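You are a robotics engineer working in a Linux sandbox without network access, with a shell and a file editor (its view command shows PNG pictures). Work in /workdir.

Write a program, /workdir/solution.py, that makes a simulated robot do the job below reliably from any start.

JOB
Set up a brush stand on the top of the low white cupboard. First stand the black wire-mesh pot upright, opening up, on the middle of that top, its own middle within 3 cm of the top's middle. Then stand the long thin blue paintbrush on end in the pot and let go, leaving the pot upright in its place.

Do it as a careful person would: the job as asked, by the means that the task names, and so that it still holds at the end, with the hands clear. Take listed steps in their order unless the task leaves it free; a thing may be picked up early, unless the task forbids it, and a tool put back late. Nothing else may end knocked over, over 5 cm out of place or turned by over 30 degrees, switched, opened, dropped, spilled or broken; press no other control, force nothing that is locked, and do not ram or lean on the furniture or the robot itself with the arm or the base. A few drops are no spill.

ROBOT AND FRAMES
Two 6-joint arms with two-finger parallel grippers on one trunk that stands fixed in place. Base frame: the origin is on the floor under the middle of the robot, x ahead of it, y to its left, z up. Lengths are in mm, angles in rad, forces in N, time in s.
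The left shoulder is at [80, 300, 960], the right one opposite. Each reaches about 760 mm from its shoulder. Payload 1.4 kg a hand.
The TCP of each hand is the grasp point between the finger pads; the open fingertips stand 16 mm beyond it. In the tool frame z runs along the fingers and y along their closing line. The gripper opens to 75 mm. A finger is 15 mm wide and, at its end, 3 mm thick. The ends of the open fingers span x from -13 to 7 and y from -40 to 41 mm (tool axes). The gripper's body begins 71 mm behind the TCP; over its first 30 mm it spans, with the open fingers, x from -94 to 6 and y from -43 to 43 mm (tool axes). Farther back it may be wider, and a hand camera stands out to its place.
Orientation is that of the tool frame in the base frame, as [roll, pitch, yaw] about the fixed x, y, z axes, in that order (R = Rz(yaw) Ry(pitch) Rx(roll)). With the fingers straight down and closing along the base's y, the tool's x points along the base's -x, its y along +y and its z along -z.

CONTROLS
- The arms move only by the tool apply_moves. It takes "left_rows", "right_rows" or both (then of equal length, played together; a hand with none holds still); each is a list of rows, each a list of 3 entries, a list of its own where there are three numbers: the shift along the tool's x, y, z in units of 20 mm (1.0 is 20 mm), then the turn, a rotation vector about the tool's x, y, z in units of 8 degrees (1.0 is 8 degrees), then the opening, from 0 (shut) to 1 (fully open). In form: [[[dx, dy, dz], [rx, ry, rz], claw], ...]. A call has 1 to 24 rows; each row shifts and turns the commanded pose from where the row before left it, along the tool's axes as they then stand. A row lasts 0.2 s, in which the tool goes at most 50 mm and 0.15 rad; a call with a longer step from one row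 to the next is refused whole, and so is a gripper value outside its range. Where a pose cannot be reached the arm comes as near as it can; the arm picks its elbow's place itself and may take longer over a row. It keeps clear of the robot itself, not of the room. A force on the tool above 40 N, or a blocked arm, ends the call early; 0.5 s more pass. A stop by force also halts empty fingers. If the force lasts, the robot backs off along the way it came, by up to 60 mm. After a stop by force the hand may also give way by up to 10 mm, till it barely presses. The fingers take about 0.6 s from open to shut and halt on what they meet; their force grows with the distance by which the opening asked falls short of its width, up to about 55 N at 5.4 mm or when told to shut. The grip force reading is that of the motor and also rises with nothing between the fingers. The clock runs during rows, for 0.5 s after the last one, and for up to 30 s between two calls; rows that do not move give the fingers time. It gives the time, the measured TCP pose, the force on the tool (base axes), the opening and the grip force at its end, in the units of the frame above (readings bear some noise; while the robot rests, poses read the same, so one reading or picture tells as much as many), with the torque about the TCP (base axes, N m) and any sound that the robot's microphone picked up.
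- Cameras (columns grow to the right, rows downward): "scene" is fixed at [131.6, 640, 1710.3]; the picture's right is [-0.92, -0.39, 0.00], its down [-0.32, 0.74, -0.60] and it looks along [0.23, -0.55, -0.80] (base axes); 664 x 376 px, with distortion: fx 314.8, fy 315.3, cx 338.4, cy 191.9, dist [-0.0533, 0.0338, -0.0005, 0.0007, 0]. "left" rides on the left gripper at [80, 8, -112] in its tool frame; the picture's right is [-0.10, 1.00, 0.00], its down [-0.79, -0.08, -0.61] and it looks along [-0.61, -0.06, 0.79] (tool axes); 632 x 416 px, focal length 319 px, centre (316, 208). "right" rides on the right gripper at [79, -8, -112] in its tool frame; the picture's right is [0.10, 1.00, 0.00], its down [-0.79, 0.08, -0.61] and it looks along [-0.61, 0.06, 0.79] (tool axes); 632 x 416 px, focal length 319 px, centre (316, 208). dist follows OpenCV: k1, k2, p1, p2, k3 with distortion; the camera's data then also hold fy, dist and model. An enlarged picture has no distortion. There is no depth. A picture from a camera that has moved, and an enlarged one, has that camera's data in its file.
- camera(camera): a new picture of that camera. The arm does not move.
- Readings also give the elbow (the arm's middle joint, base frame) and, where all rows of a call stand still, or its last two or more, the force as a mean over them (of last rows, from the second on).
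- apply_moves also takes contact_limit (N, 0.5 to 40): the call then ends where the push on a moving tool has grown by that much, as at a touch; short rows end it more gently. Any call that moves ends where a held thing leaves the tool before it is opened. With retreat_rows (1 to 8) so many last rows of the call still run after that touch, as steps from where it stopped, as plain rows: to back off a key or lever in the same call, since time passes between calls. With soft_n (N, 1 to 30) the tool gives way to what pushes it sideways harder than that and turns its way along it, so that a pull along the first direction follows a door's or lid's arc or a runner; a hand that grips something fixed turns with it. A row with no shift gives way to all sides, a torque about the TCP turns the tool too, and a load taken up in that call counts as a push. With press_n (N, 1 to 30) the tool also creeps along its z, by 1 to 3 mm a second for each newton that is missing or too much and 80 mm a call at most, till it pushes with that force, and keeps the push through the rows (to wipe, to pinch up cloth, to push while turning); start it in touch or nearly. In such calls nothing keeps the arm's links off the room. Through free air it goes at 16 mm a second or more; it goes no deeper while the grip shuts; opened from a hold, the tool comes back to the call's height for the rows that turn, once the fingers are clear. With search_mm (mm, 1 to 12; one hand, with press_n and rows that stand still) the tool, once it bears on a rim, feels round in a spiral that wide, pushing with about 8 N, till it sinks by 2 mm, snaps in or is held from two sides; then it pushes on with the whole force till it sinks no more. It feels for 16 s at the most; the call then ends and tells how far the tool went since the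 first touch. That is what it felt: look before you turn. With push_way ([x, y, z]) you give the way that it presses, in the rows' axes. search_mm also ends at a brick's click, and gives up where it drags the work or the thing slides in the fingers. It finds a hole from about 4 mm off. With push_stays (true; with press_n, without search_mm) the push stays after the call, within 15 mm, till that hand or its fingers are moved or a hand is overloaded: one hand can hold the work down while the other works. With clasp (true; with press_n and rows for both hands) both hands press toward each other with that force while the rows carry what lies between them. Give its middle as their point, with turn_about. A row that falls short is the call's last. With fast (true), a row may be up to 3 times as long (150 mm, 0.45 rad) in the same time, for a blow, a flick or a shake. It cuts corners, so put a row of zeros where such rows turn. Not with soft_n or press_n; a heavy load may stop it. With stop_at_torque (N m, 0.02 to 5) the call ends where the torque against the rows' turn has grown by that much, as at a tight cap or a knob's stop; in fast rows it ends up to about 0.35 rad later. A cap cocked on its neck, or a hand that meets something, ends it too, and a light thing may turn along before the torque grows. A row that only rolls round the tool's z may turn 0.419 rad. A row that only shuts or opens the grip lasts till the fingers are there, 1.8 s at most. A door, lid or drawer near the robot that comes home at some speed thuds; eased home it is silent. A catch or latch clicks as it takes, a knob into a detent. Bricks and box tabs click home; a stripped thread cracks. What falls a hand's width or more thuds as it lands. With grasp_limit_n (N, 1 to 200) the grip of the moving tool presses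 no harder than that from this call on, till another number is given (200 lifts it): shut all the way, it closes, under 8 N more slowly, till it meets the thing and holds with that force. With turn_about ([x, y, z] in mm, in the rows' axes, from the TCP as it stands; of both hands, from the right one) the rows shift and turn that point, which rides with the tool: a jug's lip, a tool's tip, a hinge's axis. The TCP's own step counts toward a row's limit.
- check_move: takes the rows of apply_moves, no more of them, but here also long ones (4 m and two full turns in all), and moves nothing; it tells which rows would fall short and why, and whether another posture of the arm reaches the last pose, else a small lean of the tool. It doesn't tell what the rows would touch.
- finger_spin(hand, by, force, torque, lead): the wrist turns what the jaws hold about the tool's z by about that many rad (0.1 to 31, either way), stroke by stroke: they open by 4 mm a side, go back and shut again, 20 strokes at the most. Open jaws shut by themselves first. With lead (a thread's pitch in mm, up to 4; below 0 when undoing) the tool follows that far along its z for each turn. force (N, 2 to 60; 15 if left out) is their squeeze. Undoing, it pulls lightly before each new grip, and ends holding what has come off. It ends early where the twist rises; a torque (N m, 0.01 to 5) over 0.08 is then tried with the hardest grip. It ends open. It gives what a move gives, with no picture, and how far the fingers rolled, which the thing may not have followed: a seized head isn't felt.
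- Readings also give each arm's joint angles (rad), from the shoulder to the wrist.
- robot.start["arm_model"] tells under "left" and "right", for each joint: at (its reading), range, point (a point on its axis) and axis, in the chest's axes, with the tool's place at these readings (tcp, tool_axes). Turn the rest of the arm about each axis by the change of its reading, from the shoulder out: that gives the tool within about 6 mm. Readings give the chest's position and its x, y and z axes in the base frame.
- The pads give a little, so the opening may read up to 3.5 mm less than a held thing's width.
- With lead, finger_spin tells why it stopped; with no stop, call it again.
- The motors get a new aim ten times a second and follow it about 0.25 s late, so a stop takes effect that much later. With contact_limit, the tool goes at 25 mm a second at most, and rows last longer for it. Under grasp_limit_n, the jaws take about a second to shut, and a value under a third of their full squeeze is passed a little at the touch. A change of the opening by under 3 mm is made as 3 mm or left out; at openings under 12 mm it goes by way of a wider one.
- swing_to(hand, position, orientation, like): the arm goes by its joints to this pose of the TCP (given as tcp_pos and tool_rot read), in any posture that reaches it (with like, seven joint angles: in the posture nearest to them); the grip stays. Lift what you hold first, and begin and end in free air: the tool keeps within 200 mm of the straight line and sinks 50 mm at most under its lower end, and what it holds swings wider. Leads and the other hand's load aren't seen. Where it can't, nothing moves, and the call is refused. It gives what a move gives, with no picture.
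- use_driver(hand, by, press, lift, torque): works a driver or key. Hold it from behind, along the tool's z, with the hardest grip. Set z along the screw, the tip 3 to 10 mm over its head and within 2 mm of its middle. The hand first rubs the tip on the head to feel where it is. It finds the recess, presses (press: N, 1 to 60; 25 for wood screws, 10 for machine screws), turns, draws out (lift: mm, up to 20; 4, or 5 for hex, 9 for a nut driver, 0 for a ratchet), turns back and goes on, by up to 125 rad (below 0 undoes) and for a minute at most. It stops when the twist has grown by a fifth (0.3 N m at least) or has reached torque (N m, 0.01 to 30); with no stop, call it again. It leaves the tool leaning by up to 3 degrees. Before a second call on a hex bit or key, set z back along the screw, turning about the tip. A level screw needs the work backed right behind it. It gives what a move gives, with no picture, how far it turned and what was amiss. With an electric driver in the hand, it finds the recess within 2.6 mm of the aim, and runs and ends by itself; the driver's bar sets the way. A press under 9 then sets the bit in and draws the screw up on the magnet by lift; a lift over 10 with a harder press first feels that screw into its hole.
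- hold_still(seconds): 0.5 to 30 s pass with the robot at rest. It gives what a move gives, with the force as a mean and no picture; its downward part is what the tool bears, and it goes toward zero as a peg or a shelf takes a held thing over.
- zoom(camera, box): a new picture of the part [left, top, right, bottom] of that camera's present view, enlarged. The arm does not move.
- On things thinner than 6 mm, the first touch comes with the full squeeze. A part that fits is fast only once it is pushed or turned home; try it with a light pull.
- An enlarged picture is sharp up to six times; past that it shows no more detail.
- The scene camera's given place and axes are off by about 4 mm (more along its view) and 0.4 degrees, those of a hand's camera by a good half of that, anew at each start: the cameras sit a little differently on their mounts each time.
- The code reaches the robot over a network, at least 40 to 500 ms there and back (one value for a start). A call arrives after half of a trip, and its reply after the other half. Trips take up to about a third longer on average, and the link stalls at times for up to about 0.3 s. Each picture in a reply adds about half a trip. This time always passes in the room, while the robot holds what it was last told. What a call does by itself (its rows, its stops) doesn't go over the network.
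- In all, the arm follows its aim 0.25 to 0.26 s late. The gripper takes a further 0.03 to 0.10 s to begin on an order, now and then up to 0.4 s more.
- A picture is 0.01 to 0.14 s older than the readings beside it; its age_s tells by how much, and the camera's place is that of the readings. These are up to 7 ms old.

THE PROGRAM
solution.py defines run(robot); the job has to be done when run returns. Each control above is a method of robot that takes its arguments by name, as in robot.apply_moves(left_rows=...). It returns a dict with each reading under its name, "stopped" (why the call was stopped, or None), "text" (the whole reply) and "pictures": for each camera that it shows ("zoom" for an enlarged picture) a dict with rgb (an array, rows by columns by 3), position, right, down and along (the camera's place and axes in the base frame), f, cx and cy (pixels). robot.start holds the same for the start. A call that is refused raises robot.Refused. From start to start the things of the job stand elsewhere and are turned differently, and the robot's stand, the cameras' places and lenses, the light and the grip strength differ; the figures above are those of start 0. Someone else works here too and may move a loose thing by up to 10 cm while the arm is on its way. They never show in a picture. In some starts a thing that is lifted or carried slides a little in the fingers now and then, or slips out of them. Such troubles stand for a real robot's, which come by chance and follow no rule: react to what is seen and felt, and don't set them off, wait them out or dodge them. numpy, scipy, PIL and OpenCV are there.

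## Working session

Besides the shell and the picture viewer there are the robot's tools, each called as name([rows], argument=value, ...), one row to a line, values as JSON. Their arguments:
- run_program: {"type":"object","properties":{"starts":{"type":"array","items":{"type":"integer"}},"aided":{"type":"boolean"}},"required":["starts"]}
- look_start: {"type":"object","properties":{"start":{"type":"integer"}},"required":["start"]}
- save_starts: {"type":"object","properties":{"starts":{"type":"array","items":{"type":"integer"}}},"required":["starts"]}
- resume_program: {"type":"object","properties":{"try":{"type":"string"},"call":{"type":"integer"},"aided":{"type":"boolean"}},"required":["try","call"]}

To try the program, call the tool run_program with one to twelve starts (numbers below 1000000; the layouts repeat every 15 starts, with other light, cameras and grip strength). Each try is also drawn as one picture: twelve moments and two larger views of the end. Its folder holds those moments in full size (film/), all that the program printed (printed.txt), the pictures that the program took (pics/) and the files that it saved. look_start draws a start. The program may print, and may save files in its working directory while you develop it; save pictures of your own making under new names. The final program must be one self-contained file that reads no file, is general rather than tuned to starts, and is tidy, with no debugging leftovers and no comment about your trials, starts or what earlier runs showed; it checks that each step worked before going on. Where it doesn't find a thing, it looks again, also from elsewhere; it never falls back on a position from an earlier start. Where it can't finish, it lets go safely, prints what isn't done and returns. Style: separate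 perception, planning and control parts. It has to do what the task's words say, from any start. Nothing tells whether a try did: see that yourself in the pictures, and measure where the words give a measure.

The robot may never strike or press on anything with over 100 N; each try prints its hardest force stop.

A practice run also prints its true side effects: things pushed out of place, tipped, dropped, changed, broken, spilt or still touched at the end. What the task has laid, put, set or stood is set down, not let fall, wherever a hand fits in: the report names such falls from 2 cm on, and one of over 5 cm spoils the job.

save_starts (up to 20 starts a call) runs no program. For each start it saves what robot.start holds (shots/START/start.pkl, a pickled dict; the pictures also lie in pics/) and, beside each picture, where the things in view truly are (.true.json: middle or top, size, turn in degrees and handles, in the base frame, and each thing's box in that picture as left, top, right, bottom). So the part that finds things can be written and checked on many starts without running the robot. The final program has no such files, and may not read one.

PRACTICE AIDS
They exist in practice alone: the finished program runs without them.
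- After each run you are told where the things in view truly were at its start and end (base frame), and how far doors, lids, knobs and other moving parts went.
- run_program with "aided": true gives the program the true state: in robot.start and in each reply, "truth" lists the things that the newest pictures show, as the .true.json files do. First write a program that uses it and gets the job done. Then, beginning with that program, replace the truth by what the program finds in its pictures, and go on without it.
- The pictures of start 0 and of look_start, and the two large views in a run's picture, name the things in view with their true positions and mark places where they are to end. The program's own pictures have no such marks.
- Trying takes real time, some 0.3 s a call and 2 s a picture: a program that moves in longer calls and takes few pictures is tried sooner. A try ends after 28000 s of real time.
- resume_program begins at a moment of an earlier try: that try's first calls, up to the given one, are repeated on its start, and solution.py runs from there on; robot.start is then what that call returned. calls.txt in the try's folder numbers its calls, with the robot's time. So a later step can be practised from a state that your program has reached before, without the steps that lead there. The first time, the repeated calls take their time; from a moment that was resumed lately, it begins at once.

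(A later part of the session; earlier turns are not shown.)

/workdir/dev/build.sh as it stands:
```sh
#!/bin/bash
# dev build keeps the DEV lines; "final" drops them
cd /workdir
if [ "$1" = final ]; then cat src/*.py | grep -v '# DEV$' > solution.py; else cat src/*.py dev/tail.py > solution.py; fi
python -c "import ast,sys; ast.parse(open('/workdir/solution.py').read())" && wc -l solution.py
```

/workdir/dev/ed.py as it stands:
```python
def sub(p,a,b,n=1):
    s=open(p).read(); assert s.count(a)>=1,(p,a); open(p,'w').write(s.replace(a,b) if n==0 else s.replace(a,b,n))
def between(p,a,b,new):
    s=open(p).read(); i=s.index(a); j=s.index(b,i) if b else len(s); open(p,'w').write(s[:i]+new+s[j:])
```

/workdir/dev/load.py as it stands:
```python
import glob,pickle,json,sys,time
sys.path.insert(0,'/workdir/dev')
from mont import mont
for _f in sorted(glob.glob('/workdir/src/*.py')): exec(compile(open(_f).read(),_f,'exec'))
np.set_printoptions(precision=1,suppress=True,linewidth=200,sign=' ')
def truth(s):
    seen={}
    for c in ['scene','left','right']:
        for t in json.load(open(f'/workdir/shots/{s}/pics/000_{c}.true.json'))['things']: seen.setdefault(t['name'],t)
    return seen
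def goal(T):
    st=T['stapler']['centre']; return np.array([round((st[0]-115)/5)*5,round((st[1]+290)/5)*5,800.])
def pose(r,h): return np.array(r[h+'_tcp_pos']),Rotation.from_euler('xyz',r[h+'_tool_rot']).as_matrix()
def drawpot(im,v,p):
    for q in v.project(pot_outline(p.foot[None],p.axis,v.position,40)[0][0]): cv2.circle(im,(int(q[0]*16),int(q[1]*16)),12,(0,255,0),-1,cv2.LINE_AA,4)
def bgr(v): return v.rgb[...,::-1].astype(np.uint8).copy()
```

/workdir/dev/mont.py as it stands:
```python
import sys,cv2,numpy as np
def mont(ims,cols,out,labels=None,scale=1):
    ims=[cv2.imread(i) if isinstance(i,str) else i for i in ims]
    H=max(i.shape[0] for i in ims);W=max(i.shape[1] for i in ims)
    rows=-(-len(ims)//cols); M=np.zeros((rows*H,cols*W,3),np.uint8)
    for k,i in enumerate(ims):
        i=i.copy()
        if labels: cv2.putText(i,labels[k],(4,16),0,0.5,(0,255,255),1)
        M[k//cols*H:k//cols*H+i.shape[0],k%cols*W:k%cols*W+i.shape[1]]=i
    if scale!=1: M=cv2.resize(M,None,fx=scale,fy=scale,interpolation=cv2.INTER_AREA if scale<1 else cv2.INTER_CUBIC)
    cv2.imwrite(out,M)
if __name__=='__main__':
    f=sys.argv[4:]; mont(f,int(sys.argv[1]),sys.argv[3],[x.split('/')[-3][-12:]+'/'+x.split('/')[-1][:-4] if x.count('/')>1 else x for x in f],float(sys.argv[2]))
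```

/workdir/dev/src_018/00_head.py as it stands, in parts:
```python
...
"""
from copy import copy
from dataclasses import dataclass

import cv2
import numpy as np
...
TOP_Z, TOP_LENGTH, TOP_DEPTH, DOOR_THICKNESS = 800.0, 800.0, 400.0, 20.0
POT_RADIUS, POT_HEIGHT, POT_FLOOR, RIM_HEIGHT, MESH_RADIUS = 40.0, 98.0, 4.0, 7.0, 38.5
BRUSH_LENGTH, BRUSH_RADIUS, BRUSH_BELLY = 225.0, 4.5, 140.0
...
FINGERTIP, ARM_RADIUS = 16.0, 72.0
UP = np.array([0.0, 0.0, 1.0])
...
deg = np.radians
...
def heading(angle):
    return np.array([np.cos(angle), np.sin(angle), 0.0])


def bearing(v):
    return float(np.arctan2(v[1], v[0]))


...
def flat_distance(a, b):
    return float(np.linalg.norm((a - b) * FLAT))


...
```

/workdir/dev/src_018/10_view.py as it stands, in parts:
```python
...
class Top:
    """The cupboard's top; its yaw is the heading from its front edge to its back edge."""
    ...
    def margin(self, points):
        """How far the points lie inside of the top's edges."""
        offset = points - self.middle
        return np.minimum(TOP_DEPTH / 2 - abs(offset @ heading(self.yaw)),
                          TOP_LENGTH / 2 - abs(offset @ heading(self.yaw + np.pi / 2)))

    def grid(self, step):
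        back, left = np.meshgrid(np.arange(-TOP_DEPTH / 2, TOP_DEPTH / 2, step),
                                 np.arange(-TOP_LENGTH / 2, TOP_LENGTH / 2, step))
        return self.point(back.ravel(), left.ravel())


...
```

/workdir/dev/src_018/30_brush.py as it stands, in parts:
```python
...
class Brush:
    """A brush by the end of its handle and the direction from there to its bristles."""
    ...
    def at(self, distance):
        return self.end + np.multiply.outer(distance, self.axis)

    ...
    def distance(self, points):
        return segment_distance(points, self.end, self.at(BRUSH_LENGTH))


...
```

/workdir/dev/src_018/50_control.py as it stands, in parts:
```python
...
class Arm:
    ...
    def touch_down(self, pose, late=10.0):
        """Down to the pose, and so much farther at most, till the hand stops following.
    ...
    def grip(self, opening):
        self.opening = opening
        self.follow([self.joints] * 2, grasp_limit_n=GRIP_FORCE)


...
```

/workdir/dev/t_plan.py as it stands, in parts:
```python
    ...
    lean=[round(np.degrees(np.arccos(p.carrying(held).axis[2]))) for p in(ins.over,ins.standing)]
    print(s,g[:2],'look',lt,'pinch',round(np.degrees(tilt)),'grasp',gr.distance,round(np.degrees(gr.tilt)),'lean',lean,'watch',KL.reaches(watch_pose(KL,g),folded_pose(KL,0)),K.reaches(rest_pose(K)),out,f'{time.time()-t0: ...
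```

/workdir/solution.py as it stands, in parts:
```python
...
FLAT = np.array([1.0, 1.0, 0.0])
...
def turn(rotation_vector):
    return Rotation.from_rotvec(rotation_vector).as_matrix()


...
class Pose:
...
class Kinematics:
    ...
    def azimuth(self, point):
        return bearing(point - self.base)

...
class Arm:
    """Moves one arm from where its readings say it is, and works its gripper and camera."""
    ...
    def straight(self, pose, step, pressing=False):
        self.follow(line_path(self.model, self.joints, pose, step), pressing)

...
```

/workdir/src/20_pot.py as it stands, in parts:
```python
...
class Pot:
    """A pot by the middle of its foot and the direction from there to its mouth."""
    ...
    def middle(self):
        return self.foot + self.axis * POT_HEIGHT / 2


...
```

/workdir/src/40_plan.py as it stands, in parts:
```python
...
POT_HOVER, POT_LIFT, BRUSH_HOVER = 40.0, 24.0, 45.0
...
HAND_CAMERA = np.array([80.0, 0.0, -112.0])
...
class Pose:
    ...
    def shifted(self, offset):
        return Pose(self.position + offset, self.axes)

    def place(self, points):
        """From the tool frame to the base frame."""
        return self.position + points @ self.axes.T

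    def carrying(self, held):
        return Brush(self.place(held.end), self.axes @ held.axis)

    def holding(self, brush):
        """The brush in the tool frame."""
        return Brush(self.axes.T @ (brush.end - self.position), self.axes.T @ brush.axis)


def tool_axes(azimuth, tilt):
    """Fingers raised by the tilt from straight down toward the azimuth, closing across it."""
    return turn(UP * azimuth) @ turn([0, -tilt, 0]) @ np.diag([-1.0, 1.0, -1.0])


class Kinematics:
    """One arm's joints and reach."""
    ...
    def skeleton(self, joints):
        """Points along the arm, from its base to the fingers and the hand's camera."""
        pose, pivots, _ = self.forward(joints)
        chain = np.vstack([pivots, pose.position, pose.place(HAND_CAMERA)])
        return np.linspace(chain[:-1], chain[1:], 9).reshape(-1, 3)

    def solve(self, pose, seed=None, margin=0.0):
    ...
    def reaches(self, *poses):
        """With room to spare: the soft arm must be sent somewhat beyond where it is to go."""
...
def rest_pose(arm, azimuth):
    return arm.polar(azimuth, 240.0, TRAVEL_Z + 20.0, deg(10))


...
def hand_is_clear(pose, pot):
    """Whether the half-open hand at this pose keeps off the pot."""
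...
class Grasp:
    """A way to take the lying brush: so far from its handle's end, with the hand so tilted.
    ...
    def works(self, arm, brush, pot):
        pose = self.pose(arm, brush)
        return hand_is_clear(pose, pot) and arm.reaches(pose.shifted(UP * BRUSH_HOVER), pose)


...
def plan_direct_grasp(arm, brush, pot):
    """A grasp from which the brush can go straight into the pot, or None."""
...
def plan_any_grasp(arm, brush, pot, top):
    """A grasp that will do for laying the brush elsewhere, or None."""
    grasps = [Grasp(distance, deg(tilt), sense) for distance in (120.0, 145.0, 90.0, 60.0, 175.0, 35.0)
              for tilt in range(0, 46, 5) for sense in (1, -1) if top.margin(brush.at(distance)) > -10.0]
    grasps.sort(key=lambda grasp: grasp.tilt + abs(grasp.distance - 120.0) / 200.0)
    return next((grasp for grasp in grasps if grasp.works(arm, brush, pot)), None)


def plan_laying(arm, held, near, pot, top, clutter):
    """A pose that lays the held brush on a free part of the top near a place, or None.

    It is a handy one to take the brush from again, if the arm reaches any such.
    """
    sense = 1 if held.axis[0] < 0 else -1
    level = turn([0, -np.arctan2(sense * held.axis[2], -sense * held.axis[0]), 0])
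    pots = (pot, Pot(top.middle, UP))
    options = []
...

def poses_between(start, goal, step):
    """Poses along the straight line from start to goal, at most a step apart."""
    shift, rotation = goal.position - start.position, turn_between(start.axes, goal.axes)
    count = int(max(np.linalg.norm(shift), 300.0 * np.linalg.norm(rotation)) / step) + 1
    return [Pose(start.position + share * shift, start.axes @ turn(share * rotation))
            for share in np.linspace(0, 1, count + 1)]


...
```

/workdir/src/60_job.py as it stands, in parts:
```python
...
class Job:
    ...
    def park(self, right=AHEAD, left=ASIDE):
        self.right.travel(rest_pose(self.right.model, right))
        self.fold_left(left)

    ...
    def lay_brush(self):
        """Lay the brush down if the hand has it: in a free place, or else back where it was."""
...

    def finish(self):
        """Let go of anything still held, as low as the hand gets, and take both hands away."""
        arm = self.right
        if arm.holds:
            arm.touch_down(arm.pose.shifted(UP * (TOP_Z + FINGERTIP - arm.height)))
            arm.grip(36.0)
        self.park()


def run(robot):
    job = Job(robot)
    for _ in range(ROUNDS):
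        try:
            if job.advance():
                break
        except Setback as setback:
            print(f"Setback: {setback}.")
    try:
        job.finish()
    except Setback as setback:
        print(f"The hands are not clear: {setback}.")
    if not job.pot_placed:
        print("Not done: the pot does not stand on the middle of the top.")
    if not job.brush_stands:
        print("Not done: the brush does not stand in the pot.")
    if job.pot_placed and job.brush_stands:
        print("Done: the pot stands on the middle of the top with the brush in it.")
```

```bash
cd /workdir && python - <<'E'
exec(open('dev/ed.py').read())
J='src/60_job.py'
between(J,'    def finish(self):','def run(robot)','''    def finish(self):
        """Lay down what is still held, or let go of it as low as the hand gets; take the hands away."""
        arm = self.right
        with suppress(Setback):
            self.lay_brush()
        if arm.holds:
            arm.touch_down(arm.pose.shifted(UP * (TOP_Z + FINGERTIP - arm.height)))
            arm.grip(36.0)
        self.park()


''')
sub('src/00_head.py','from copy import copy\n','from contextlib import suppress\nfrom copy import copy\n')
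sub('dev/t_plan.py','rest_pose(K)','rest_pose(K,0.)')
E
cat > dev/t_lay.py <<'E'
exec(open('/workdir/dev/load.py').read())
st=pickle.load(open('shots/2/start.pkl','rb')); K=Kinematics(st,'right')
top=Top(np.array([565.,100,800]),0.)
def go(pot,b,verbose=True):
    t0=time.time(); out=[]
    gr=plan_any_grasp(K,b,pot,top)
    if gr is None: return 'no grasp'
    held=gr.pose(K,b).holding(b); lay=plan_laying(K,held,b.middle,pot,top,np.zeros((0,3)))
    if lay is None: return f'no place {gr}'
    b=lay.carrying(held); out.append(f'({gr.distance:.0f},{np.degrees(gr.tilt):.0f},{gr.sense}) -> {b.middle.round()} {b.axis.round(2)}')
    pg=Pot(top.middle,UP)
    for k in range(3):
        if plan_direct_grasp(K,b,pg): return f'ok{k} {out} {time.time()-t0:.1f}s'
        gr=plan_any_grasp(K,b,pg,top)
        if gr is None: return 'no grasp later'
        held=gr.pose(K,b).holding(b); lay=plan_laying(K,held,b.middle,pg,top,np.zeros((0,3)))
        if lay is None: return 'no place later'
        b=lay.carrying(held); out.append(f'({gr.distance:.0f},{np.degrees(gr.tilt):.0f},{gr.sense}) -> {b.middle.round()} {b.axis.round(2)}')
    return 'never'
a=heading(np.radians(-140))
print(go(Pot(np.array([534.,-75,800]),UP),Brush(np.array([474.,-4,804.5])-112.5*a,a)))
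rng=np.random.default_rng(int(sys.argv[1])); n=0
while n<25:
    pot=Pot(np.array([rng.uniform(450,590),rng.uniform(-220,30),800]),UP); a=heading(rng.uniform(-np.pi,np.pi))
    b=Brush(np.array([rng.uniform(420,600),rng.uniform(-50,200),804.5])-112.5*a,a)
    if b.distance(top.middle)>58 or b.distance(pot.foot)<48 or top.margin(b.at(np.array([0,225.]))).min()<0: continue
    n+=1; print(pot.foot.round(),b.middle.round(),round(np.degrees(bearing(a))),go(pot,b),flush=True)
E
(python dev/t_plan.py > /tmp/plan.txt 2>&1 &) ; python dev/t_lay.py 1; cat /tmp/plan.txt
```

```text
ok0 ['(175,25,-1) -> [ 445. -140.  804.] [ 0.4 -0.9 -0. ]'] 0.5s
[555. -85. 800.] [ 562.   26.  804.] -61 ok0 ['(35,25,1) -> [ 445. -140.  804.] [ 0.4 -0.9  0. ]'] 0.5s
[ 522. -191.  800.] [ 560.  103.  804.] 44 ok0 ['(120,45,1) -> [ 405.   20.  804.] [ 0.  1.  0.]'] 1.8s
[461.  -6. 800.] [ 578.   68.  804.] 130 no grasp
[ 488. -218.  800.] [ 550.  159.  804.] 52 no place Grasp(distance=60.0, tilt=np.float64(0.6108652381980153), sense=1)
[471. -99. 800.] [ 496.   97.  804.] 142 no place Grasp(distance=120.0, tilt=np.float64(0.3490658503988659), sense=1)
[ 542. -112.  800.] [ 534.  153.  804.] 132 ok0 ['(120,35,1) -> [405. -20. 804.] [ 0.1  1.   0. ]'] 1.3s
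[ 486. -202.  800.] [ 557.  124.  804.] -87 ok1 ['(120,40,-1) -> [ 405.   20.  804.] [-0. -1.  0.]', '(120,5,-1) -> [ 445. -140.  804.] [ 0.4 -0.9 -0. ]'] 1.9s
[ 468. -126.  800.] [ 540.   64.  804.] -28 no place Grasp(distance=120.0, tilt=np.float64(0.3490658503988659), sense=-1)
[494. -76. 800.] [ 559.  148.  804.] 170 ok1 ['(120,45,-1) -> [ 525. -220.  804.] [-1.  -0.2  0. ]', '(120,5,-1) -> [ 445. -140.  804.] [ 0.4 -0.9 -0. ]'] 2.1s
[556. -71. 800.] [ 544.   75.  804.] 150 ok0 ['(175,20,1) -> [ 445. -140.  804.] [ 0.4 -0.9 -0. ]'] 0.9s
[ 553. -173.  800.] [ 462.  160.  804.] -39 ok0 ['(120,25,1) -> [405. -20. 804.] [ 0.1  1.   0. ]'] 0.9s
[ 556. -130.  800.] [ 489.   45.  804.] 51 ok0 ['(120,25,1) -> [445. -20. 804.] [ 0.2  1.  -0. ]'] 0.9s
[ 492.   30.  800.] [ 573.  101.  804.] -86 no grasp
[ 529. -123.  800.] [ 529.  165.  804.] 105 no place Grasp(distance=120.0, tilt=np.float64(0.6108652381980153), sense=-1)
[ 536. -212.  800.] [ 541.   93.  804.] -113 ok1 ['(120,35,-1) -> [445. -20. 804.] [-0.2 -1.   0. ]', '(120,5,-1) -> [ 445. -140.  804.] [ 0.4 -0.9 -0. ]'] 1.7s
[ 472.   18.  800.] [512. -14. 804.] -124 no grasp
[ 467. -130.  800.] [ 528.   15.  804.] -146 ok1 ['(35,45,-1) -> [ 525. -260.  804.] [-1.  -0.1 -0. ]', '(120,5,-1) -> [ 445. -140.  804.] [ 0.4 -0.9 -0. ]'] 1.3s
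[ 487. -148.  800.] [ 553.  113.  804.] -145 ok1 ['(120,40,-1) -> [ 525. -260.  804.] [-1.  -0.1 -0. ]', '(120,5,-1) -> [ 445. -140.  804.] [ 0.4 -0.9 -0. ]'] 1.9s
[ 469. -123.  800.] [ 577.   55.  804.] -58 no place Grasp(distance=120.0, tilt=np.float64(0.5235987755982988), sense=1)
[563. -23. 800.] [ 541.  123.  804.] 150 ok0 ['(175,25,1) -> [ 445. -140.  804.] [ 0.4 -0.9 -0. ]'] 0.8s
[ 473. -214.  800.] [ 594.  111.  804.] -156 ok1 ['(145,40,-1) -> [ 405.   20.  804.] [-0. -1.  0.]', '(120,5,-1) -> [ 445. -140.  804.] [ 0.4 -0.9 -0. ]'] 2.2s
[489. -82. 800.] [ 510.   56.  804.] 21 ok0 ['(60,15,1) -> [ 525. -220.  804.] [ 1.   0.2  0. ]'] 1.0s
[504. -80. 800.] [ 465.   50.  804.] 43 ok0 ['(120,20,1) -> [ 525. -220.  804.] [ 1.   0.2 -0. ]'] 0.7s
[565. -34. 800.] [ 565.  158.  804.] -134 ok1 ['(145,45,-1) -> [ 405.   20.  804.] [-0. -1. -0.]', '(120,5,-1) -> [ 445. -140.  804.] [ 0.4 -0.9 -0. ]'] 2.6s
[ 567. -207.  800.] [ 566.  181.  804.] 118 no place Grasp(distance=120.0, tilt=np.float64(0.7853981633974483), sense=-1)
0 [ 515.  100.] look [35, 35] pinch 46 grasp 140.0 15 lean [10, 26] watch True True  0.2s
1 [ 565.  100.] look [35, 35] pinch 50 grasp 140.0 0 lean [10, 26] watch True True  0.1s
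2 [ 565.  100.] look [35, 35] pinch 50 grasp 140.0 0 lean [10, 26] watch True True relay Grasp(distance=120.0, tilt=np.float64(0.17453292519943295), sense=-1) -> [-120. -240.    4.] [ 0.4 -0.9 -0. ] 0.6s
3 [ 515.  100.] look [35, 35] pinch 46 grasp 140.0 0 lean [10, 26] watch True True  0.0s
4 [ 515.  100.] look [35, 35] pinch 46 grasp 140.0 0 lean [10, 26] watch True True relay Grasp(distance=120.0, tilt=np.float64(0.0), sense=-1) -> [ -80. -240.    4.] [ 0.4 -0.9  0. ] 0.4s
5 [ 515.  100.] look [35, 35] pinch 46 grasp 140.0 0 lean [10, 26] watch True True  0.0s
6 [ 465.  100.] look [35, 35] pinch 46 grasp 140.0 0 lean [10, 26] watch True True  0.0s
7 [ 515.  100.] look [35, 35] pinch 46 grasp 140.0 0 lean [10, 26] watch True True relay Grasp(distance=120.0, tilt=np.float64(0.0), sense=-1) -> [ -80. -200.    4.] [ 0.5 -0.9  0. ] 0.5s
8 [ 565.  150.] look [35, 35] pinch 58 grasp 140.0 0 lean [10, 26] watch True True  0.1s
9 [ 565.  100.] look [35, 35] pinch 50 grasp 140.0 0 lean [10, 26] watch True True  0.1s
10 [ 515.   50.] look [35, 35] pinch 46 grasp 140.0 0 lean [10, 26] watch True True  0.0s
11 [ 465.  150.] look [35, 35] pinch 46 grasp 140.0 0 lean [10, 26] watch True True relay Grasp(distance=120.0, tilt=np.float64(0.0), sense=-1) -> [ -80. -200.    4.] [ 0.6 -0.8  0. ] 0.6s
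12 [ 515.  150.] look [35, 35] pinch 50 grasp 140.0 0 lean [10, 26] watch True True  0.1s
13 [ 515.   50.] look [35, 35] pinch 46 grasp 140.0 0 lean [10, 26] watch True True  0.0s
14 [ 465.  150.] look [35, 35] pinch 46 grasp 140.0 0 lean [10, 26] watch True True relay Grasp(distance=120.0, tilt=np.float64(0.0), sense=-1) -> [ -80. -200.    4.] [ 0.6 -0.8  0. ] 0.6s
```

```bash
cd /workdir && python - <<'E'
exec(open('dev/load.py').read())
for s in range(15):
    T=truth(s); g=goal(T); a=heading(np.radians(T['fine brush']['yaw'])); b=Brush(np.array(T['fine brush']['centre'])*FLAT+804.5*UP-112.5*a,a)
    p=np.array(T['pen pot']['centre'])*FLAT+800*UP
    path=np.linspace(p,g,50)
    print(s,'goal',g[:2],'pot',p[:2],'brush end',b.end[:2],'tip',b.at(225.)[:2],'dist to middle %.0f'%b.distance(g),'to path %.0f'%b.distance(path).min())
E
cat > /tmp/probe.py <<'E'


def run(robot):
    arm = Arm(robot, "right")
    arm.opening = 0.0
    def show(tag):
        r = robot.camera(camera="scene")
        t = r["truth"]
        t = t["things"] if isinstance(t, dict) else t
        print(tag, r["time_s"], r["right_tcp_pos"], r["right_width"], [{k: v for k, v in x.items() if k in ("name", "centre", "yaw", "size", "tilt", "top")} for x in t if x["name"] in ("pen pot", "fine brush")])
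    show("start")
    goal = arm.pose.shifted(np.array([69.0, 282.0, 0.0]))
    first = arm.pose
    for share in (0.15, 0.3, 0.4, 0.5, 0.6, 0.75):
        try:
            pos = first.position + share * (goal.position - first.position)
            da = arm.model.azimuth(pos) - arm.model.azimuth(first.position)
            arm.straight(Pose(pos, turn(UP * da) @ first.axes), 20.0)
        except Setback as s:
            print(s)
        show(share)
E
cat src/*.py | grep -v '# DEV$' > solution.py; cat /tmp/probe.py dev/resume_tail.py >> solution.py; sed -n 15,28p runs/018_start302/calls.txt
```

```text
0 goal [ 515.  100.] pot [ 548. -107.] brush end [375.5 -39. ] tip [600.5 -35. ] dist to middle 137 to path 5
1 goal [ 565.  100.] pot [ 570.   14.] brush end [ 369.4   47.4] tip [ 488.6 -143.4] dist to middle 194 to path 152
2 goal [ 565.  100.] pot [ 504. -170.] brush end [598.5 -32. ] tip [373.5 -28. ] dist to middle 131 to path 5
3 goal [ 515.  100.] pot [ 460. -141.] brush end [489.1 -62.3] tip [ 286.9   36.3] dist to middle 157 to path 5
4 goal [ 515.  100.] pot [ 548. -108.] brush end [ 530.3 -216.9] tip [ 305.7 -205.1] dist to middle 316 to path 110
5 goal [ 515.  100.] pot [ 521. -201.] brush end [ 364.2 -293. ] tip [433.8 -79. ] dist to middle 197 to path 85
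6 goal [ 465.  100.] pot [ 459. -239.] brush end [263.7 -14.4] tip [ 314.3 -233.6] dist to middle 232 to path 145
7 goal [ 515.  100.] pot [ 546. -169.] brush end [470.5  -1.6] tip [ 361.5 -198.4] dist to middle 111 to path 56
8 goal [ 565.  150.] pot [ 583. -121.] brush end [ 476.  -270.5] tip [476.  -45.5] dist to middle 215 to path 102
9 goal [ 565.  100.] pot [564. -14.] brush end [ 440.8 -192. ] tip [ 371.2   22. ] dist to middle 209 to path 172
10 goal [ 515.   50.] pot [ 443. -181.] brush end [ 352.  -126.5] tip [ 356.  -351.5] dist to middle 240 to path 90
11 goal [ 465.  150.] pot [ 520.   16.] brush end [ 382.1   45.7] tip [ 323.9 -171.7] dist to middle 133 to path 116
12 goal [ 515.  150.] pot [ 467.   30.] brush end [ 403.5 -251.7] tip [326.5 -40.3] dist to middle 268 to path 157
13 goal [ 515.   50.] pot [591. -85.] brush end [363.1 -54.7] tip [ 374.9 -279.3] dist to middle 185 to path 184
14 goal [ 465.  150.] pot [ 465. -137.] brush end [ 360.1   90.3] tip [ 371.9 -134.3] dist to middle 121 to path 93
15 36.5 s apply_moves
16 37.5 s apply_moves
17 37.6 s camera
18 41.1 s apply_moves
19 41.9 s apply_moves
20 42.7 s apply_moves
21 45.8 s apply_moves
22 47.0 s apply_moves
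23 47.9 s apply_moves
24 50.7 s apply_moves
25 51.7 s apply_moves
26 53.3 s apply_moves
27 56.1 s apply_moves
28 56.2 s camera
```

resume_program(try="018_start302", call=23, aided=true)

```text
start 302: the program crashed; ended at 48 s after 2 calls; force stops 0; side effects: pen pot is still touched; picture: runs/019_start302/film.png
truly, at the start (base frame, mm): pen pot middle [504.0, -170.0, 849.0], turned 142.0 degrees; craft cupboard top top [565.0, 100.0, 800.0], turned -90.0 degrees; fine brush middle [486.0, -30.0, 805.0], turned 179.0 degrees; desk lamp switch middle [601.0, 244.0, 822.0], slid to -0.0 (shut 0.0, open 2.0); desk lamp middle [590.0, 329.0, 1028.0], turned -140.0 degrees; stapler arm middle [680.0, -191.0, 841.0], turned to -0.0 degrees (shut 0.0, open 9.0); stapler middle [680.0, -190.0, 816.0], turned -90.0 degrees; desk lamp plug middle [758.0, -120.0, 950.0], turned -90.0 degrees; left craft cupboard door middle [354.0, 299.0, 441.0], turned to 0.0 degrees (shut 0.0, open 108.0); desk lamp cord middle [730.0, -10.0, 821.0]
truly, at the end (base frame, mm): pen pot middle [500.0, -173.0, 873.0], turned 147.0 degrees; craft cupboard top top [565.0, 100.0, 800.0], turned -90.0 degrees; fine brush middle [486.0, -30.0, 805.0], turned 179.0 degrees; stapler arm middle [680.0, -191.0, 841.0], turned to -0.0 degrees (shut 0.0, open 9.0); stapler middle [680.0, -190.0, 816.0], turned -90.0 degrees; desk lamp plug middle [758.0, -120.0, 950.0], turned -90.0 degrees; desk lamp cord middle [730.0, -10.0, 821.0]
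truly, parts that move: desk lamp switch slides from 0 (shut) to 2 (open) mm: -0 at the start, -0 to -0 on the way, -0 at the end; stapler arm turns from 0 (shut) to 9 (open) degrees: -0 at the start, -0 to -0 on the way, -0 at the end; left craft cupboard door turns from 0 (shut) to 108 (open) degrees: 0 at the start, 0 to 0 on the way, 0 at the end
Keys ['stopped', 'text', 'time_s', 'left_tcp_pos', 'left_tool_rot', 'left_ft_force', 'left_torque', 'left_width', 'left_finger_force', 'left_joint angles', 'left_elbow', 'right_tcp_pos', 'right_tool_rot', 'right_ft_force', 'right_torque', 'right_width', 'right_finger_force', 'right_joint angles', 'right_elbow', "right joints allow a turn about the tool's z of", 'chest position', 'chest axes', 'truth', 'pictures', 'arm_model']
Traceback (most recent call last):
  File "solution.py", line 1383, in run
    _run3(_Resumed(robot))
    ~~~~~^^^^^^^^^^^^^^^^^
  File "solution.py", line 1353, in run
    show("start")
    ~~~~^^^^^^^^^
  File "solution.py", line 1352, in show
    print(tag, r["time_s"], r["right_tcp_pos"], r["right_width"], [{k: v for k, v in x.items() if k in ("name", "centre", "yaw", "size", "tilt", "top")} for x in t if x["name"] in ("pen pot", "fine brush")])
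               ~^^^^^^^^^^
KeyError: 'time_s'
```

```bash
cd /workdir && sed -i 's/r\["time_s"\], r\["right_tcp_pos"\], r\["right_width"\]/arm.reading["time_s"], arm.reading["right_tcp_pos"], arm.reading["right_width"]/; s/if k in ("name", "centre", "yaw", "size", "tilt", "top")/if k not in ("box",)/' /tmp/probe.py && cat src/*.py | grep -v '# DEV$' > solution.py; cat /tmp/probe.py dev/resume_tail.py >> solution.py
```

```text
(no output)
```

resume_program(try="018_start302", call=23, aided=true)

```text
start 302: the program ran to its end; ended at 56 s after 14 calls; force stops 0; side effects: none; picture: runs/020_start302/film.png
truly, at the start (base frame, mm): pen pot middle [504.0, -170.0, 849.0], turned 142.0 degrees; craft cupboard top top [565.0, 100.0, 800.0], turned -90.0 degrees; fine brush middle [486.0, -30.0, 805.0], turned 179.0 degrees; desk lamp switch middle [601.0, 244.0, 822.0], slid to -0.0 (shut 0.0, open 2.0); desk lamp middle [590.0, 329.0, 1028.0], turned -140.0 degrees; stapler arm middle [680.0, -191.0, 841.0], turned to -0.0 degrees (shut 0.0, open 9.0); stapler middle [680.0, -190.0, 816.0], turned -90.0 degrees; desk lamp plug middle [758.0, -120.0, 950.0], turned -90.0 degrees; left craft cupboard door middle [354.0, 299.0, 441.0], turned to 0.0 degrees (shut 0.0, open 108.0); desk lamp cord middle [730.0, -10.0, 821.0]
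truly, at the end (base frame, mm): pen pot middle [530.0, -93.0, 849.0], turned 142.0 degrees; craft cupboard top top [565.0, 100.0, 800.0], turned -90.0 degrees; fine brush middle [486.0, -30.0, 805.0], turned 179.0 degrees; desk lamp cord middle [730.0, -10.0, 821.0]; desk lamp plug middle [758.0, -120.0, 950.0], turned -90.0 degrees; stapler arm middle [680.0, -191.0, 841.0], turned to -0.0 degrees (shut 0.0, open 9.0); desk lamp switch middle [601.0, 244.0, 822.0], slid to -0.0 (shut 0.0, open 2.0); stapler middle [680.0, -190.0, 816.0], turned -90.0 degrees; desk lamp middle [590.0, 329.0, 1028.0], turned -140.0 degrees
truly, parts that move: desk lamp switch slides from 0 (shut) to 2 (open) mm: -0 at the start, -0 to -0 on the way, -0 at the end; stapler arm turns from 0 (shut) to 9 (open) degrees: -0 at the start, -0 to -0 on the way, -0 at the end; left craft cupboard door turns from 0 (shut) to 108 (open) degrees: 0 at the start, 0 to 0 on the way, 0 at the end
t_finger_force', 'right_joint angles', 'right_elbow', "right joints allow a turn about the tool's z of", 'chest position', 'chest axes', 'truth', 'pictures', 'arm_model']
start 47.9 [513.5, -211.9, 906.5] 5.5 [{'name': 'pen pot', 'centre': [500.0, -173.0, 873.0], 'size': [80.0, 80.0, 98.0], 'yaw': 147.0, 'tilt': 1, 'foot_top_z': [823.0, 923.0]}, {'name': 'fine brush', 'centre': [486.0, -30.0, 805.0], 'size': [225.0, 9.0, 10.0], 'yaw': 179.0, 'tilt': 0, 'foot_top_z': [800.0, 810.0]}]
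0.15 49.5 [526.1, -170.3, 912.8] 5.5 [{'name': 'pen pot', 'centre': [510.0, -133.0, 879.0], 'size': [80.0, 80.0, 98.0], 'yaw': 151.0, 'tilt': 1, 'foot_top_z': [829.0, 929.0]}, {'name': 'fine brush', 'centre': [486.0, -30.0, 805.0], 'size': [225.0, 9.0, 10.0], 'yaw': 179.0, 'tilt': 0, 'foot_top_z': [800.0, 810.0]}]
the right arm was stopped: stopped in row 3 (right hand): the held thing left the tool; the commanded pose is now the measured one
0.3 51.1 [541.6, -125.6, 918.2] 0.0 [{'name': 'pen pot', 'centre': [530.0, -93.0, 849.0], 'size': [80.0, 80.0, 98.0], 'yaw': 142.0, 'tilt': 0, 'foot_top_z': [800.0, 898.0]}, {'name': 'fine brush', 'centre': [486.0, -30.0, 805.0], 'size': [225.0, 9.0, 10.0], 'yaw': 179.0, 'tilt': 0, 'foot_top_z': [800.0, 810.0]}]
0.4 52.3 [541.7, -98.7, 906.3] 0.0 [{'name': 'pen pot', 'centre': [530.0, -93.0, 849.0], 'size': [80.0, 80.0, 98.0], 'yaw': 142.0, 'tilt': 0, 'foot_top_z': [800.0, 898.0]}, {'name': 'fine brush', 'centre': [486.0, -30.0, 805.0], 'size': [225.0, 9.0, 10.0], 'yaw': 179.0, 'tilt': 0, 'foot_top_z': [800.0, 810.0]}]
0.5 53.5 [547.7, -69.2, 906.2] 0.0 [{'name': 'pen pot', 'centre': [530.0, -93.0, 849.0], 'size': [80.0, 80.0, 98.0], 'yaw': 142.0, 'tilt': 0, 'foot_top_z': [800.0, 898.0]}, {'name': 'fine brush', 'centre': [486.0, -30.0, 805.0], 'size': [225.0, 9.0, 10.0], 'yaw': 179.0, 'tilt': 0, 'foot_top_z': [800.0, 810.0]}]
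0.6 54.6 [553.3, -41.0, 905.8] 0.0 [{'name': 'pen pot', 'centre': [530.0, -93.0, 849.0], 'size': [80.0, 80.0, 98.0], 'yaw': 142.0, 'tilt': 0, 'foot_top_z': [800.0, 898.0]}, {'name': 'fine brush', 'centre': [486.0, -30.0, 805.0], 'size': [225.0, 9.0, 10.0], 'yaw': 179.0, 'tilt': 0, 'foot_top_z': [800.0, 810.0]}]
0.75 56.0 [564.4, 1.1, 905.3] 0.0 [{'name': 'pen pot', 'centre': [530.0, -93.0, 849.0], 'size': [80.0, 80.0, 98.0], 'yaw': 142.0, 'tilt': 0, 'foot_top_z': [800.0, 898.0]}, {'name': 'fine brush', 'centre': [486.0, -30.0, 805.0], 'size': [225.0, 9.0, 10.0], 'yaw': 179.0, 'tilt': 0, 'foot_top_z': [800.0, 810.0]}]
```

```bash
cd /workdir && cp dev/final_b.py solution.py && md5sum solution.py && diff -r dev/src_018 src | head -220
```

```text
b73578937a2d0c26121648a80b8e8f69  solution.py
diff -r dev/src_018/00_head.py src/00_head.py
5a6
> from contextlib import suppress
diff -r dev/src_018/20_pot.py src/20_pot.py
147c147,148
<     return best if best.score >= 0.72 and np.linalg.norm(best.mouth - pot.mouth) < 25.0 else None
---
>     unmoved = np.linalg.norm(best.mouth - pot.mouth) < 25.0 and best.axis @ pot.axis > np.cos(deg(7))
>     return best if best.score >= 0.75 and unmoved else None
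diff -r dev/src_018/40_plan.py src/40_plan.py
245c245,248
<     """A pose that lays the held brush on a free, handy part of the top near a place; or None."""
---
>     """A pose that lays the held brush on a free part of the top near a place, or None.
> 
>     It is a handy one to take the brush from again, if the arm reaches any such.
>     """
247a251
>     pots = (pot, Pot(top.middle, UP))
250c254
<         for roll in deg([-90, -45, 0, 45, 90]):
---
>         for roll in deg(np.arange(-180, 180, 45)):
254,255c258,259
<                     and brush.distance(np.array([top.middle, pot.foot])).min() > POT_RADIUS + 50.0
<                     and flat_distance(middle, arm.base) < 430.0):
---
>                     and min(brush.distance(each.foot) for each in pots) > POT_RADIUS + 50.0
>                     and flat_distance(middle, arm.base) < 480.0):
257a262
>     makeshift = None
258a264,265
>         handy = (flat_distance(brush.middle, arm.base) < 430.0
>                  and all(Grasp(BRUSH_BELLY, deg(5), 1).works(arm, brush, each) for each in pots))
261,264c268,273
<         if (hand_is_clear(pose, pot) and arm.reaches(pose, pose.shifted(UP * BRUSH_HOVER))
<                 and Grasp(BRUSH_BELLY, deg(5), 1).works(arm, brush, pot)):
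<             return pose
<     return None
---
>         if ((handy or makeshift is None) and hand_is_clear(pose, pot)
>                 and arm.reaches(pose, pose.shifted(UP * BRUSH_HOVER))):
>             if handy:
>                 return pose
>             makeshift = pose
>     return makeshift
diff -r dev/src_018/60_job.py src/60_job.py
24a25
>         self.held = self.taken_at = None     # the brush in the tool frame, and the tool as it took it
31a33
>         self.lay_brush()
160c162,167
<         return self.on_top(find_brush(view, place * FLAT + UP * (TOP_Z + BRUSH_RADIUS), UP, 260.0))
---
>         """The brush near a place; if a slanting view stretches it, some slack in depth is allowed."""
>         level = UP * (TOP_Z + BRUSH_RADIUS)
>         for depth_slack in (0.0, 6.0):
>             if brush := find_brush(view, place * FLAT + level, UP, 260.0, depth_slack):
>                 return self.on_top(Brush(brush.end * FLAT + level, brush.axis))
>         return None
197,198c204,205
<         held, _ = self.pick_brush(brush, for_pot=False)
<         self.lay_brush(held)
---
>         self.pick_brush(brush, for_pot=False)
>         self.lay_brush()
255,261c262,265
<             held, direct = self.pick_brush(self.locate_brush(), for_pot=True)
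<             try:
<                 if direct:
<                     self.insert_brush(held)
<                     return
<             finally:
<                 self.lay_brush(held)
---
>             if self.pick_brush(self.locate_brush(), for_pot=True):
>                 self.insert_brush()
>                 return
>             self.lay_brush()
273c277
<         """Gives the brush in the tool frame, and whether it can go into the pot from this grasp."""
---
>         """Take the lying brush; tells whether it can go into the pot from this grasp."""
289c293,294
<                 return self.close_on_brush(brush, grasp.pose(arm.model, brush)), direct
---
>                 self.close_on_brush(brush, grasp.pose(arm.model, brush))
>                 return direct
297a303
>         self.held, self.taken_at = pose.holding(brush), pose
302d307
<         return pose.holding(brush)
304,305c309,310
<     def lay_brush(self, held):
<         """Lay the brush on the top, if the hand still has it."""
---
>     def lay_brush(self):
>         """Lay the brush down if the hand has it: in a free place, or else back where it was."""
307,320c312,321
<         try:
<             if arm.holds:
<                 here = arm.pose.carrying(held).middle
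<                 pose = plan_laying(arm.model, held, here, self.pot, self.top, self.clutter)
<                 if pose is None:
<                     raise Setback("there is no free place for the brush")
<                 self.fold_left(ASIDE)
<                 self.carry_brush(pose.shifted(UP * BRUSH_HOVER))
<                 arm.touch_down(pose)
<                 arm.grip(28.0)
<                 arm.lift(BRUSH_HOVER)
<         finally:
<             if not arm.holds:
<                 arm.opening = max(arm.opening, 28.0)
---
>         if self.held is not None and arm.holds:
>             here = arm.pose.carrying(self.held).middle
>             pose = plan_laying(arm.model, self.held, here, self.pot, self.top, self.clutter)
>             pose = pose or self.taken_at
>             self.fold_left(ASIDE)
>             self.carry_brush(pose.shifted(UP * BRUSH_HOVER))
>             arm.touch_down(pose)
>             arm.grip(28.0)
>             arm.lift(BRUSH_HOVER)
>         self.held = None
350c351
<     def insert_brush(self, held):
---
>     def insert_brush(self):
352c353,354
<         arm, plan = self.right, self.insertion(held)
---
>         arm, held = self.right, self.held
>         plan = self.insertion(held)
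377c379
<         """Let go of anything still held, as low as the hand gets, and take both hands away."""
---
>         """Lay down what is still held, or let go of it as low as the hand gets; take the hands away."""
378a381,382
>         with suppress(Setback):
>             self.lay_brush()
```

```bash
cd /workdir && sed "s#/workdir/src/\*.py#/workdir/dev/src_018/*.py#" dev/load.py > /tmp/load_old.py && sed "s#/workdir/dev/load.py#/tmp/load_old.py#" dev/t_plan.py > /tmp/t_plan_old.py && python /tmp/t_plan_old.py | grep relay
```

```text
2 [ 565.  100.] look [35, 35] pinch 50 grasp 140.0 0 lean [10, 26] watch True True relay Grasp(distance=120.0, tilt=np.float64(0.17453292519943295), sense=-1) -> [-120. -240.    4.] [ 0.4 -0.9 -0. ] 0.3s
4 [ 515.  100.] look [35, 35] pinch 46 grasp 140.0 0 lean [10, 26] watch True True relay Grasp(distance=120.0, tilt=np.float64(0.0), sense=-1) -> [ -80. -240.    4.] [ 0.4 -0.9  0. ] 0.2s
7 [ 515.  100.] look [35, 35] pinch 46 grasp 140.0 0 lean [10, 26] watch True True relay Grasp(distance=120.0, tilt=np.float64(0.0), sense=-1) -> [ -80. -200.    4.] [ 0.5 -0.9  0. ] 0.3s
11 [ 465.  150.] look [35, 35] pinch 46 grasp 140.0 0 lean [10, 26] watch True True relay Grasp(distance=120.0, tilt=np.float64(0.0), sense=-1) -> [ -80. -200.    4.] [ 0.6 -0.8  0. ] 0.5s
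14 [ 465.  150.] look [35, 35] pinch 46 grasp 140.0 0 lean [10, 26] watch True True relay Grasp(distance=120.0, tilt=np.float64(0.0), sense=-1) -> [ -80. -200.    4.] [ 0.6 -0.8  0. ] 0.2s
```

```bash
cd /workdir && python - <<'E'
exec(open('dev/ed.py').read())
between('src/40_plan.py','def plan_laying','def poses_between','''def free_places(arm, near, pots, top, clutter):
    """Ways for the brush to lie on the top clear of the pots: the nearest and least crowded first."""
    options = []
    for middle in top.grid(40.0) + UP * BRUSH_RADIUS:
        for roll in deg(np.arange(-180, 180, 45)):
            axis = heading(arm.azimuth(middle) + roll)
            brush = Brush(middle - axis * BRUSH_LENGTH / 2, axis)
            if (top.margin(brush.at(np.array([0.0, BRUSH_LENGTH]))).min() > 25.0
                    and min(brush.distance(pot.foot) for pot in pots) > POT_RADIUS + 50.0
                    and flat_distance(middle, arm.base) < 520.0):
                crowding = np.sum(brush.distance(clutter) < 30.0)
                options.append((flat_distance(middle, near) + 20.0 * crowding, brush))
    return [brush for _, brush in sorted(options, key=lambda option: option[0])]


def laying_pose(held, brush, lean):
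    """The pose that holds the brush just so, with the hand leaning so much to one side of it."""
    sense = 1 if held.axis[0] < 0 else -1
    level = turn([0, -np.arctan2(sense * held.axis[2], -sense * held.axis[0]), 0])
    axes = turn(lean * brush.axis) @ tool_axes(bearing(sense * brush.axis), 0.0) @ level
    return Pose(brush.end - axes @ held.end, axes)


def plan_laying(arm, held, near, pot, top, clutter):
    """A pose that lays the held brush in a free place, a handy one if the arm reaches any; or None."""
    pots = (pot, Pot(top.middle, UP))
    places = free_places(arm, near, pots, top, clutter)
    handy = (laying_pose(held, brush, 0.0) for brush in places
             if flat_distance(brush.middle, arm.base) < 430.0
             and all(Grasp(BRUSH_BELLY, deg(5), 1).works(arm, brush, each) for each in pots))
    makeshift = (laying_pose(held, brush, lean)
                 for lean in deg([0, 15, -15, 30, -30]) for brush in places)
    return next((pose for pose in chain(handy, makeshift)
                 if hand_is_clear(pose, pot) and arm.reaches(pose, pose.shifted(UP * BRUSH_HOVER))), None)


''')
sub('src/00_head.py','from dataclasses import dataclass\n','from dataclasses import dataclass\nfrom itertools import chain\n')
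sub('src/40_plan.py','''        chain = np.vstack([pivots, pose.position, pose.place(HAND_CAMERA)])
        return np.linspace(chain[:-1], chain[1:], 9).reshape(-1, 3)
''','''        nodes = np.vstack([pivots, pose.position, pose.place(HAND_CAMERA)])
        return np.linspace(nodes[:-1], nodes[1:], 9).reshape(-1, 3)
''')
E
(python dev/t_plan.py > /tmp/plan.txt 2>&1 &) ; python dev/t_lay.py 1; grep relay /tmp/plan.txt
```

```text
ok0 ['(175,25,-1) -> [ 445. -140.  804.] [ 0.4 -0.9 -0. ]'] 0.5s
[555. -85. 800.] [ 562.   26.  804.] -61 ok0 ['(35,25,1) -> [ 445. -140.  804.] [ 0.4 -0.9  0. ]'] 0.5s
[ 522. -191.  800.] [ 560.  103.  804.] 44 ok0 ['(120,45,1) -> [ 445.   20.  804.] [ 0.1  1.   0. ]'] 1.7s
[461.  -6. 800.] [ 578.   68.  804.] 130 no grasp
[ 488. -218.  800.] [ 550.  159.  804.] 52 ok0 ['(60,35,1) -> [ 405.   60.  804.] [-0.  1. -0.]'] 1.1s
[471. -99. 800.] [ 496.   97.  804.] 142 no place Grasp(distance=120.0, tilt=np.float64(0.3490658503988659), sense=1)
[ 542. -112.  800.] [ 534.  153.  804.] 132 ok0 ['(120,35,1) -> [405. -20. 804.] [ 0.1  1.   0. ]'] 0.7s
[ 486. -202.  800.] [ 557.  124.  804.] -87 ok1 ['(120,40,-1) -> [ 445.   20.  804.] [-0.1 -1.   0. ]', '(120,10,-1) -> [ 445. -140.  804.] [ 0.4 -0.9 -0. ]'] 1.0s
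[ 468. -126.  800.] [ 540.   64.  804.] -28 ok1 ['(120,20,-1) -> [ 405.   60.  804.] [ 0. -1.  0.]', '(120,10,-1) -> [ 445. -140.  804.] [ 0.4 -0.9  0. ]'] 0.8s
[494. -76. 800.] [ 559.  148.  804.] 170 ok1 ['(120,45,-1) -> [ 565. -180.  804.] [-1.  -0.2  0. ]', '(120,15,-1) -> [ 445. -140.  804.] [ 0.4 -0.9 -0. ]'] 1.3s
[556. -71. 800.] [ 544.   75.  804.] 150 ok0 ['(175,20,1) -> [ 445. -140.  804.] [ 0.4 -0.9 -0. ]'] 0.4s
[ 553. -173.  800.] [ 462.  160.  804.] -39 ok0 ['(120,25,1) -> [405. -20. 804.] [ 0.1  1.   0. ]'] 0.5s
[ 556. -130.  800.] [ 489.   45.  804.] 51 ok0 ['(120,25,1) -> [ 445.   20.  804.] [ 0.1  1.  -0. ]'] 0.5s
[ 492.   30.  800.] [ 573.  101.  804.] -86 no grasp
[ 529. -123.  800.] [ 529.  165.  804.] 105 ok1 ['(120,35,-1) -> [405. -20. 804.] [-0.1 -1.  -0. ]', '(120,0,-1) -> [ 445. -140.  804.] [ 0.4 -0.9  0. ]'] 1.0s
[ 536. -212.  800.] [ 541.   93.  804.] -113 ok1 ['(120,35,-1) -> [ 445.   20.  804.] [-0.1 -1.   0. ]', '(120,10,-1) -> [ 445. -140.  804.] [ 0.4 -0.9 -0. ]'] 1.2s
[ 472.   18.  800.] [512. -14. 804.] -124 no grasp
[ 467. -130.  800.] [ 528.   15.  804.] -146 ok1 ['(35,45,-1) -> [ 405.   60.  804.] [ 0. -1. -0.]', '(120,10,-1) -> [ 445. -140.  804.] [ 0.4 -0.9  0. ]'] 0.7s
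[ 487. -148.  800.] [ 553.  113.  804.] -145 ok1 ['(120,40,-1) -> [ 405.   60.  804.] [ 0. -1. -0.]', '(120,10,-1) -> [ 445. -140.  804.] [ 0.4 -0.9  0. ]'] 1.0s
[ 469. -123.  800.] [ 577.   55.  804.] -58 ok0 ['(120,30,1) -> [ 405.   60.  804.] [-0.  1.  0.]'] 0.8s
[563. -23. 800.] [ 541.  123.  804.] 150 ok0 ['(175,25,1) -> [ 445. -140.  804.] [ 0.4 -0.9 -0. ]'] 0.4s
[ 473. -214.  800.] [ 594.  111.  804.] -156 ok1 ['(145,40,-1) -> [ 405.   60.  804.] [ 0. -1. -0.]', '(120,10,-1) -> [ 445. -140.  804.] [ 0.4 -0.9  0. ]'] 1.3s
[489. -82. 800.] [ 510.   56.  804.] 21 ok0 ['(60,15,1) -> [ 525. -220.  804.] [ 1.   0.2  0. ]'] 0.6s
[504. -80. 800.] [ 465.   50.  804.] 43 ok0 ['(120,20,1) -> [ 525. -220.  804.] [ 1.   0.2 -0. ]'] 0.4s
[565. -34. 800.] [ 565.  158.  804.] -134 ok1 ['(145,45,-1) -> [ 445.   20.  804.] [-0.1 -1.  -0. ]', '(120,10,-1) -> [ 445. -140.  804.] [ 0.4 -0.9  0. ]'] 1.5s
[ 567. -207.  800.] [ 566.  181.  804.] 118 ok0 ['(120,45,-1) -> [485. -20. 804.] [ 0.6 -0.8  0. ]'] 1.2s
2 [ 565.  100.] look [35, 35] pinch 50 grasp 140.0 0 lean [10, 26] watch True True relay Grasp(distance=120.0, tilt=np.float64(0.17453292519943295), sense=-1) -> [-120. -240.    4.] [ 0.4 -0.9 -0. ] 0.7s
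4 [ 515.  100.] look [35, 35] pinch 46 grasp 140.0 0 lean [10, 26] watch True True relay Grasp(distance=120.0, tilt=np.float64(0.0), sense=-1) -> [ -80. -240.    4.] [ 0.4 -0.9  0. ] 0.6s
7 [ 515.  100.] look [35, 35] pinch 46 grasp 140.0 0 lean [10, 26] watch True True relay Grasp(distance=120.0, tilt=np.float64(0.0), sense=-1) -> [ -80. -200.    4.] [ 0.5 -0.9  0. ] 0.5s
11 [ 465.  150.] look [35, 35] pinch 46 grasp 140.0 0 lean [10, 26] watch True True relay Grasp(distance=120.0, tilt=np.float64(0.0), sense=-1) -> [ -80. -200.    4.] [ 0.6 -0.8  0. ] 0.4s
14 [ 465.  150.] look [35, 35] pinch 46 grasp 140.0 0 lean [10, 26] watch True True relay Grasp(distance=120.0, tilt=np.float64(0.0), sense=-1) -> [ -80. -200.    4.] [ 0.6 -0.8  0. ] 0.3s
```

```bash
cd /workdir && dev/build.sh && cat dev/resume_tail.py >> solution.py
```

```text
1422 solution.py
```

resume_program(try="018_start302", call=27)

```text
start 302: the program ran to its end; ended at 252 s after 125 calls; force stops 0; side effects: none; picture: runs/021_start302/film.png
truly, at the start (base frame, mm): pen pot middle [504.0, -170.0, 849.0], turned 142.0 degrees; craft cupboard top top [565.0, 100.0, 800.0], turned -90.0 degrees; fine brush middle [486.0, -30.0, 805.0], turned 179.0 degrees; desk lamp switch middle [601.0, 244.0, 822.0], slid to -0.0 (shut 0.0, open 2.0); desk lamp middle [590.0, 329.0, 1028.0], turned -140.0 degrees; stapler arm middle [680.0, -191.0, 841.0], turned to -0.0 degrees (shut 0.0, open 9.0); stapler middle [680.0, -190.0, 816.0], turned -90.0 degrees; desk lamp plug middle [758.0, -120.0, 950.0], turned -90.0 degrees; left craft cupboard door middle [354.0, 299.0, 441.0], turned to 0.0 degrees (shut 0.0, open 108.0); desk lamp cord middle [730.0, -10.0, 821.0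]
truly, at the end (base frame, mm): pen pot middle [560.0, 103.0, 849.0], turned -95.0 degrees; craft cupboard top top [565.0, 100.0, 800.0], turned -90.0 degrees; fine brush middle [587.0, 115.0, 897.0], turned 28.0 degrees; stapler arm middle [680.0, -191.0, 841.0], turned to -0.0 degrees (shut 0.0, open 9.0); stapler middle [680.0, -190.0, 816.0], turned -90.0 degrees
truly, parts that move: desk lamp switch slides from 0 (shut) to 2 (open) mm: -0 at the start, -0 to -0 on the way, -0 at the end; stapler arm turns from 0 (shut) to 9 (open) degrees: -0 at the start, -0 to -0 on the way, -0 at the end; left craft cupboard door turns from 0 (shut) to 108 (open) degrees: 0 at the start, 0 to 0 on the way, 0 at the end; right craft cupboard door turns from 0 (shut) to 108 (open) degrees: 0 at the start, 0 to 0 on the way, 0 at the end
Keys ['stopped', 'text', 'time_s', 'left_tcp_pos', 'left_tool_rot', 'left_ft_force', 'left_torque', 'left_width', 'left_finger_force', 'left_joint angles', 'left_elbow', 'right_tcp_pos', 'right_tool_rot', 'right_ft_force', 'right_torque', 'right_width', 'right_finger_force', 'right_joint angles', 'right_elbow', "right joints allow a turn about the tool's z of", 'chest position', 'chest axes', 'pictures', 'arm_model']
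The pot is 177 mm from the middle of the top.
The pot is 177 mm from the middle of the top.
The pot is 8 mm from the middle of the top.
The pot is 8 mm from the middle of the top.
Done: the pot stands on the middle of the top with the brush in it.
```

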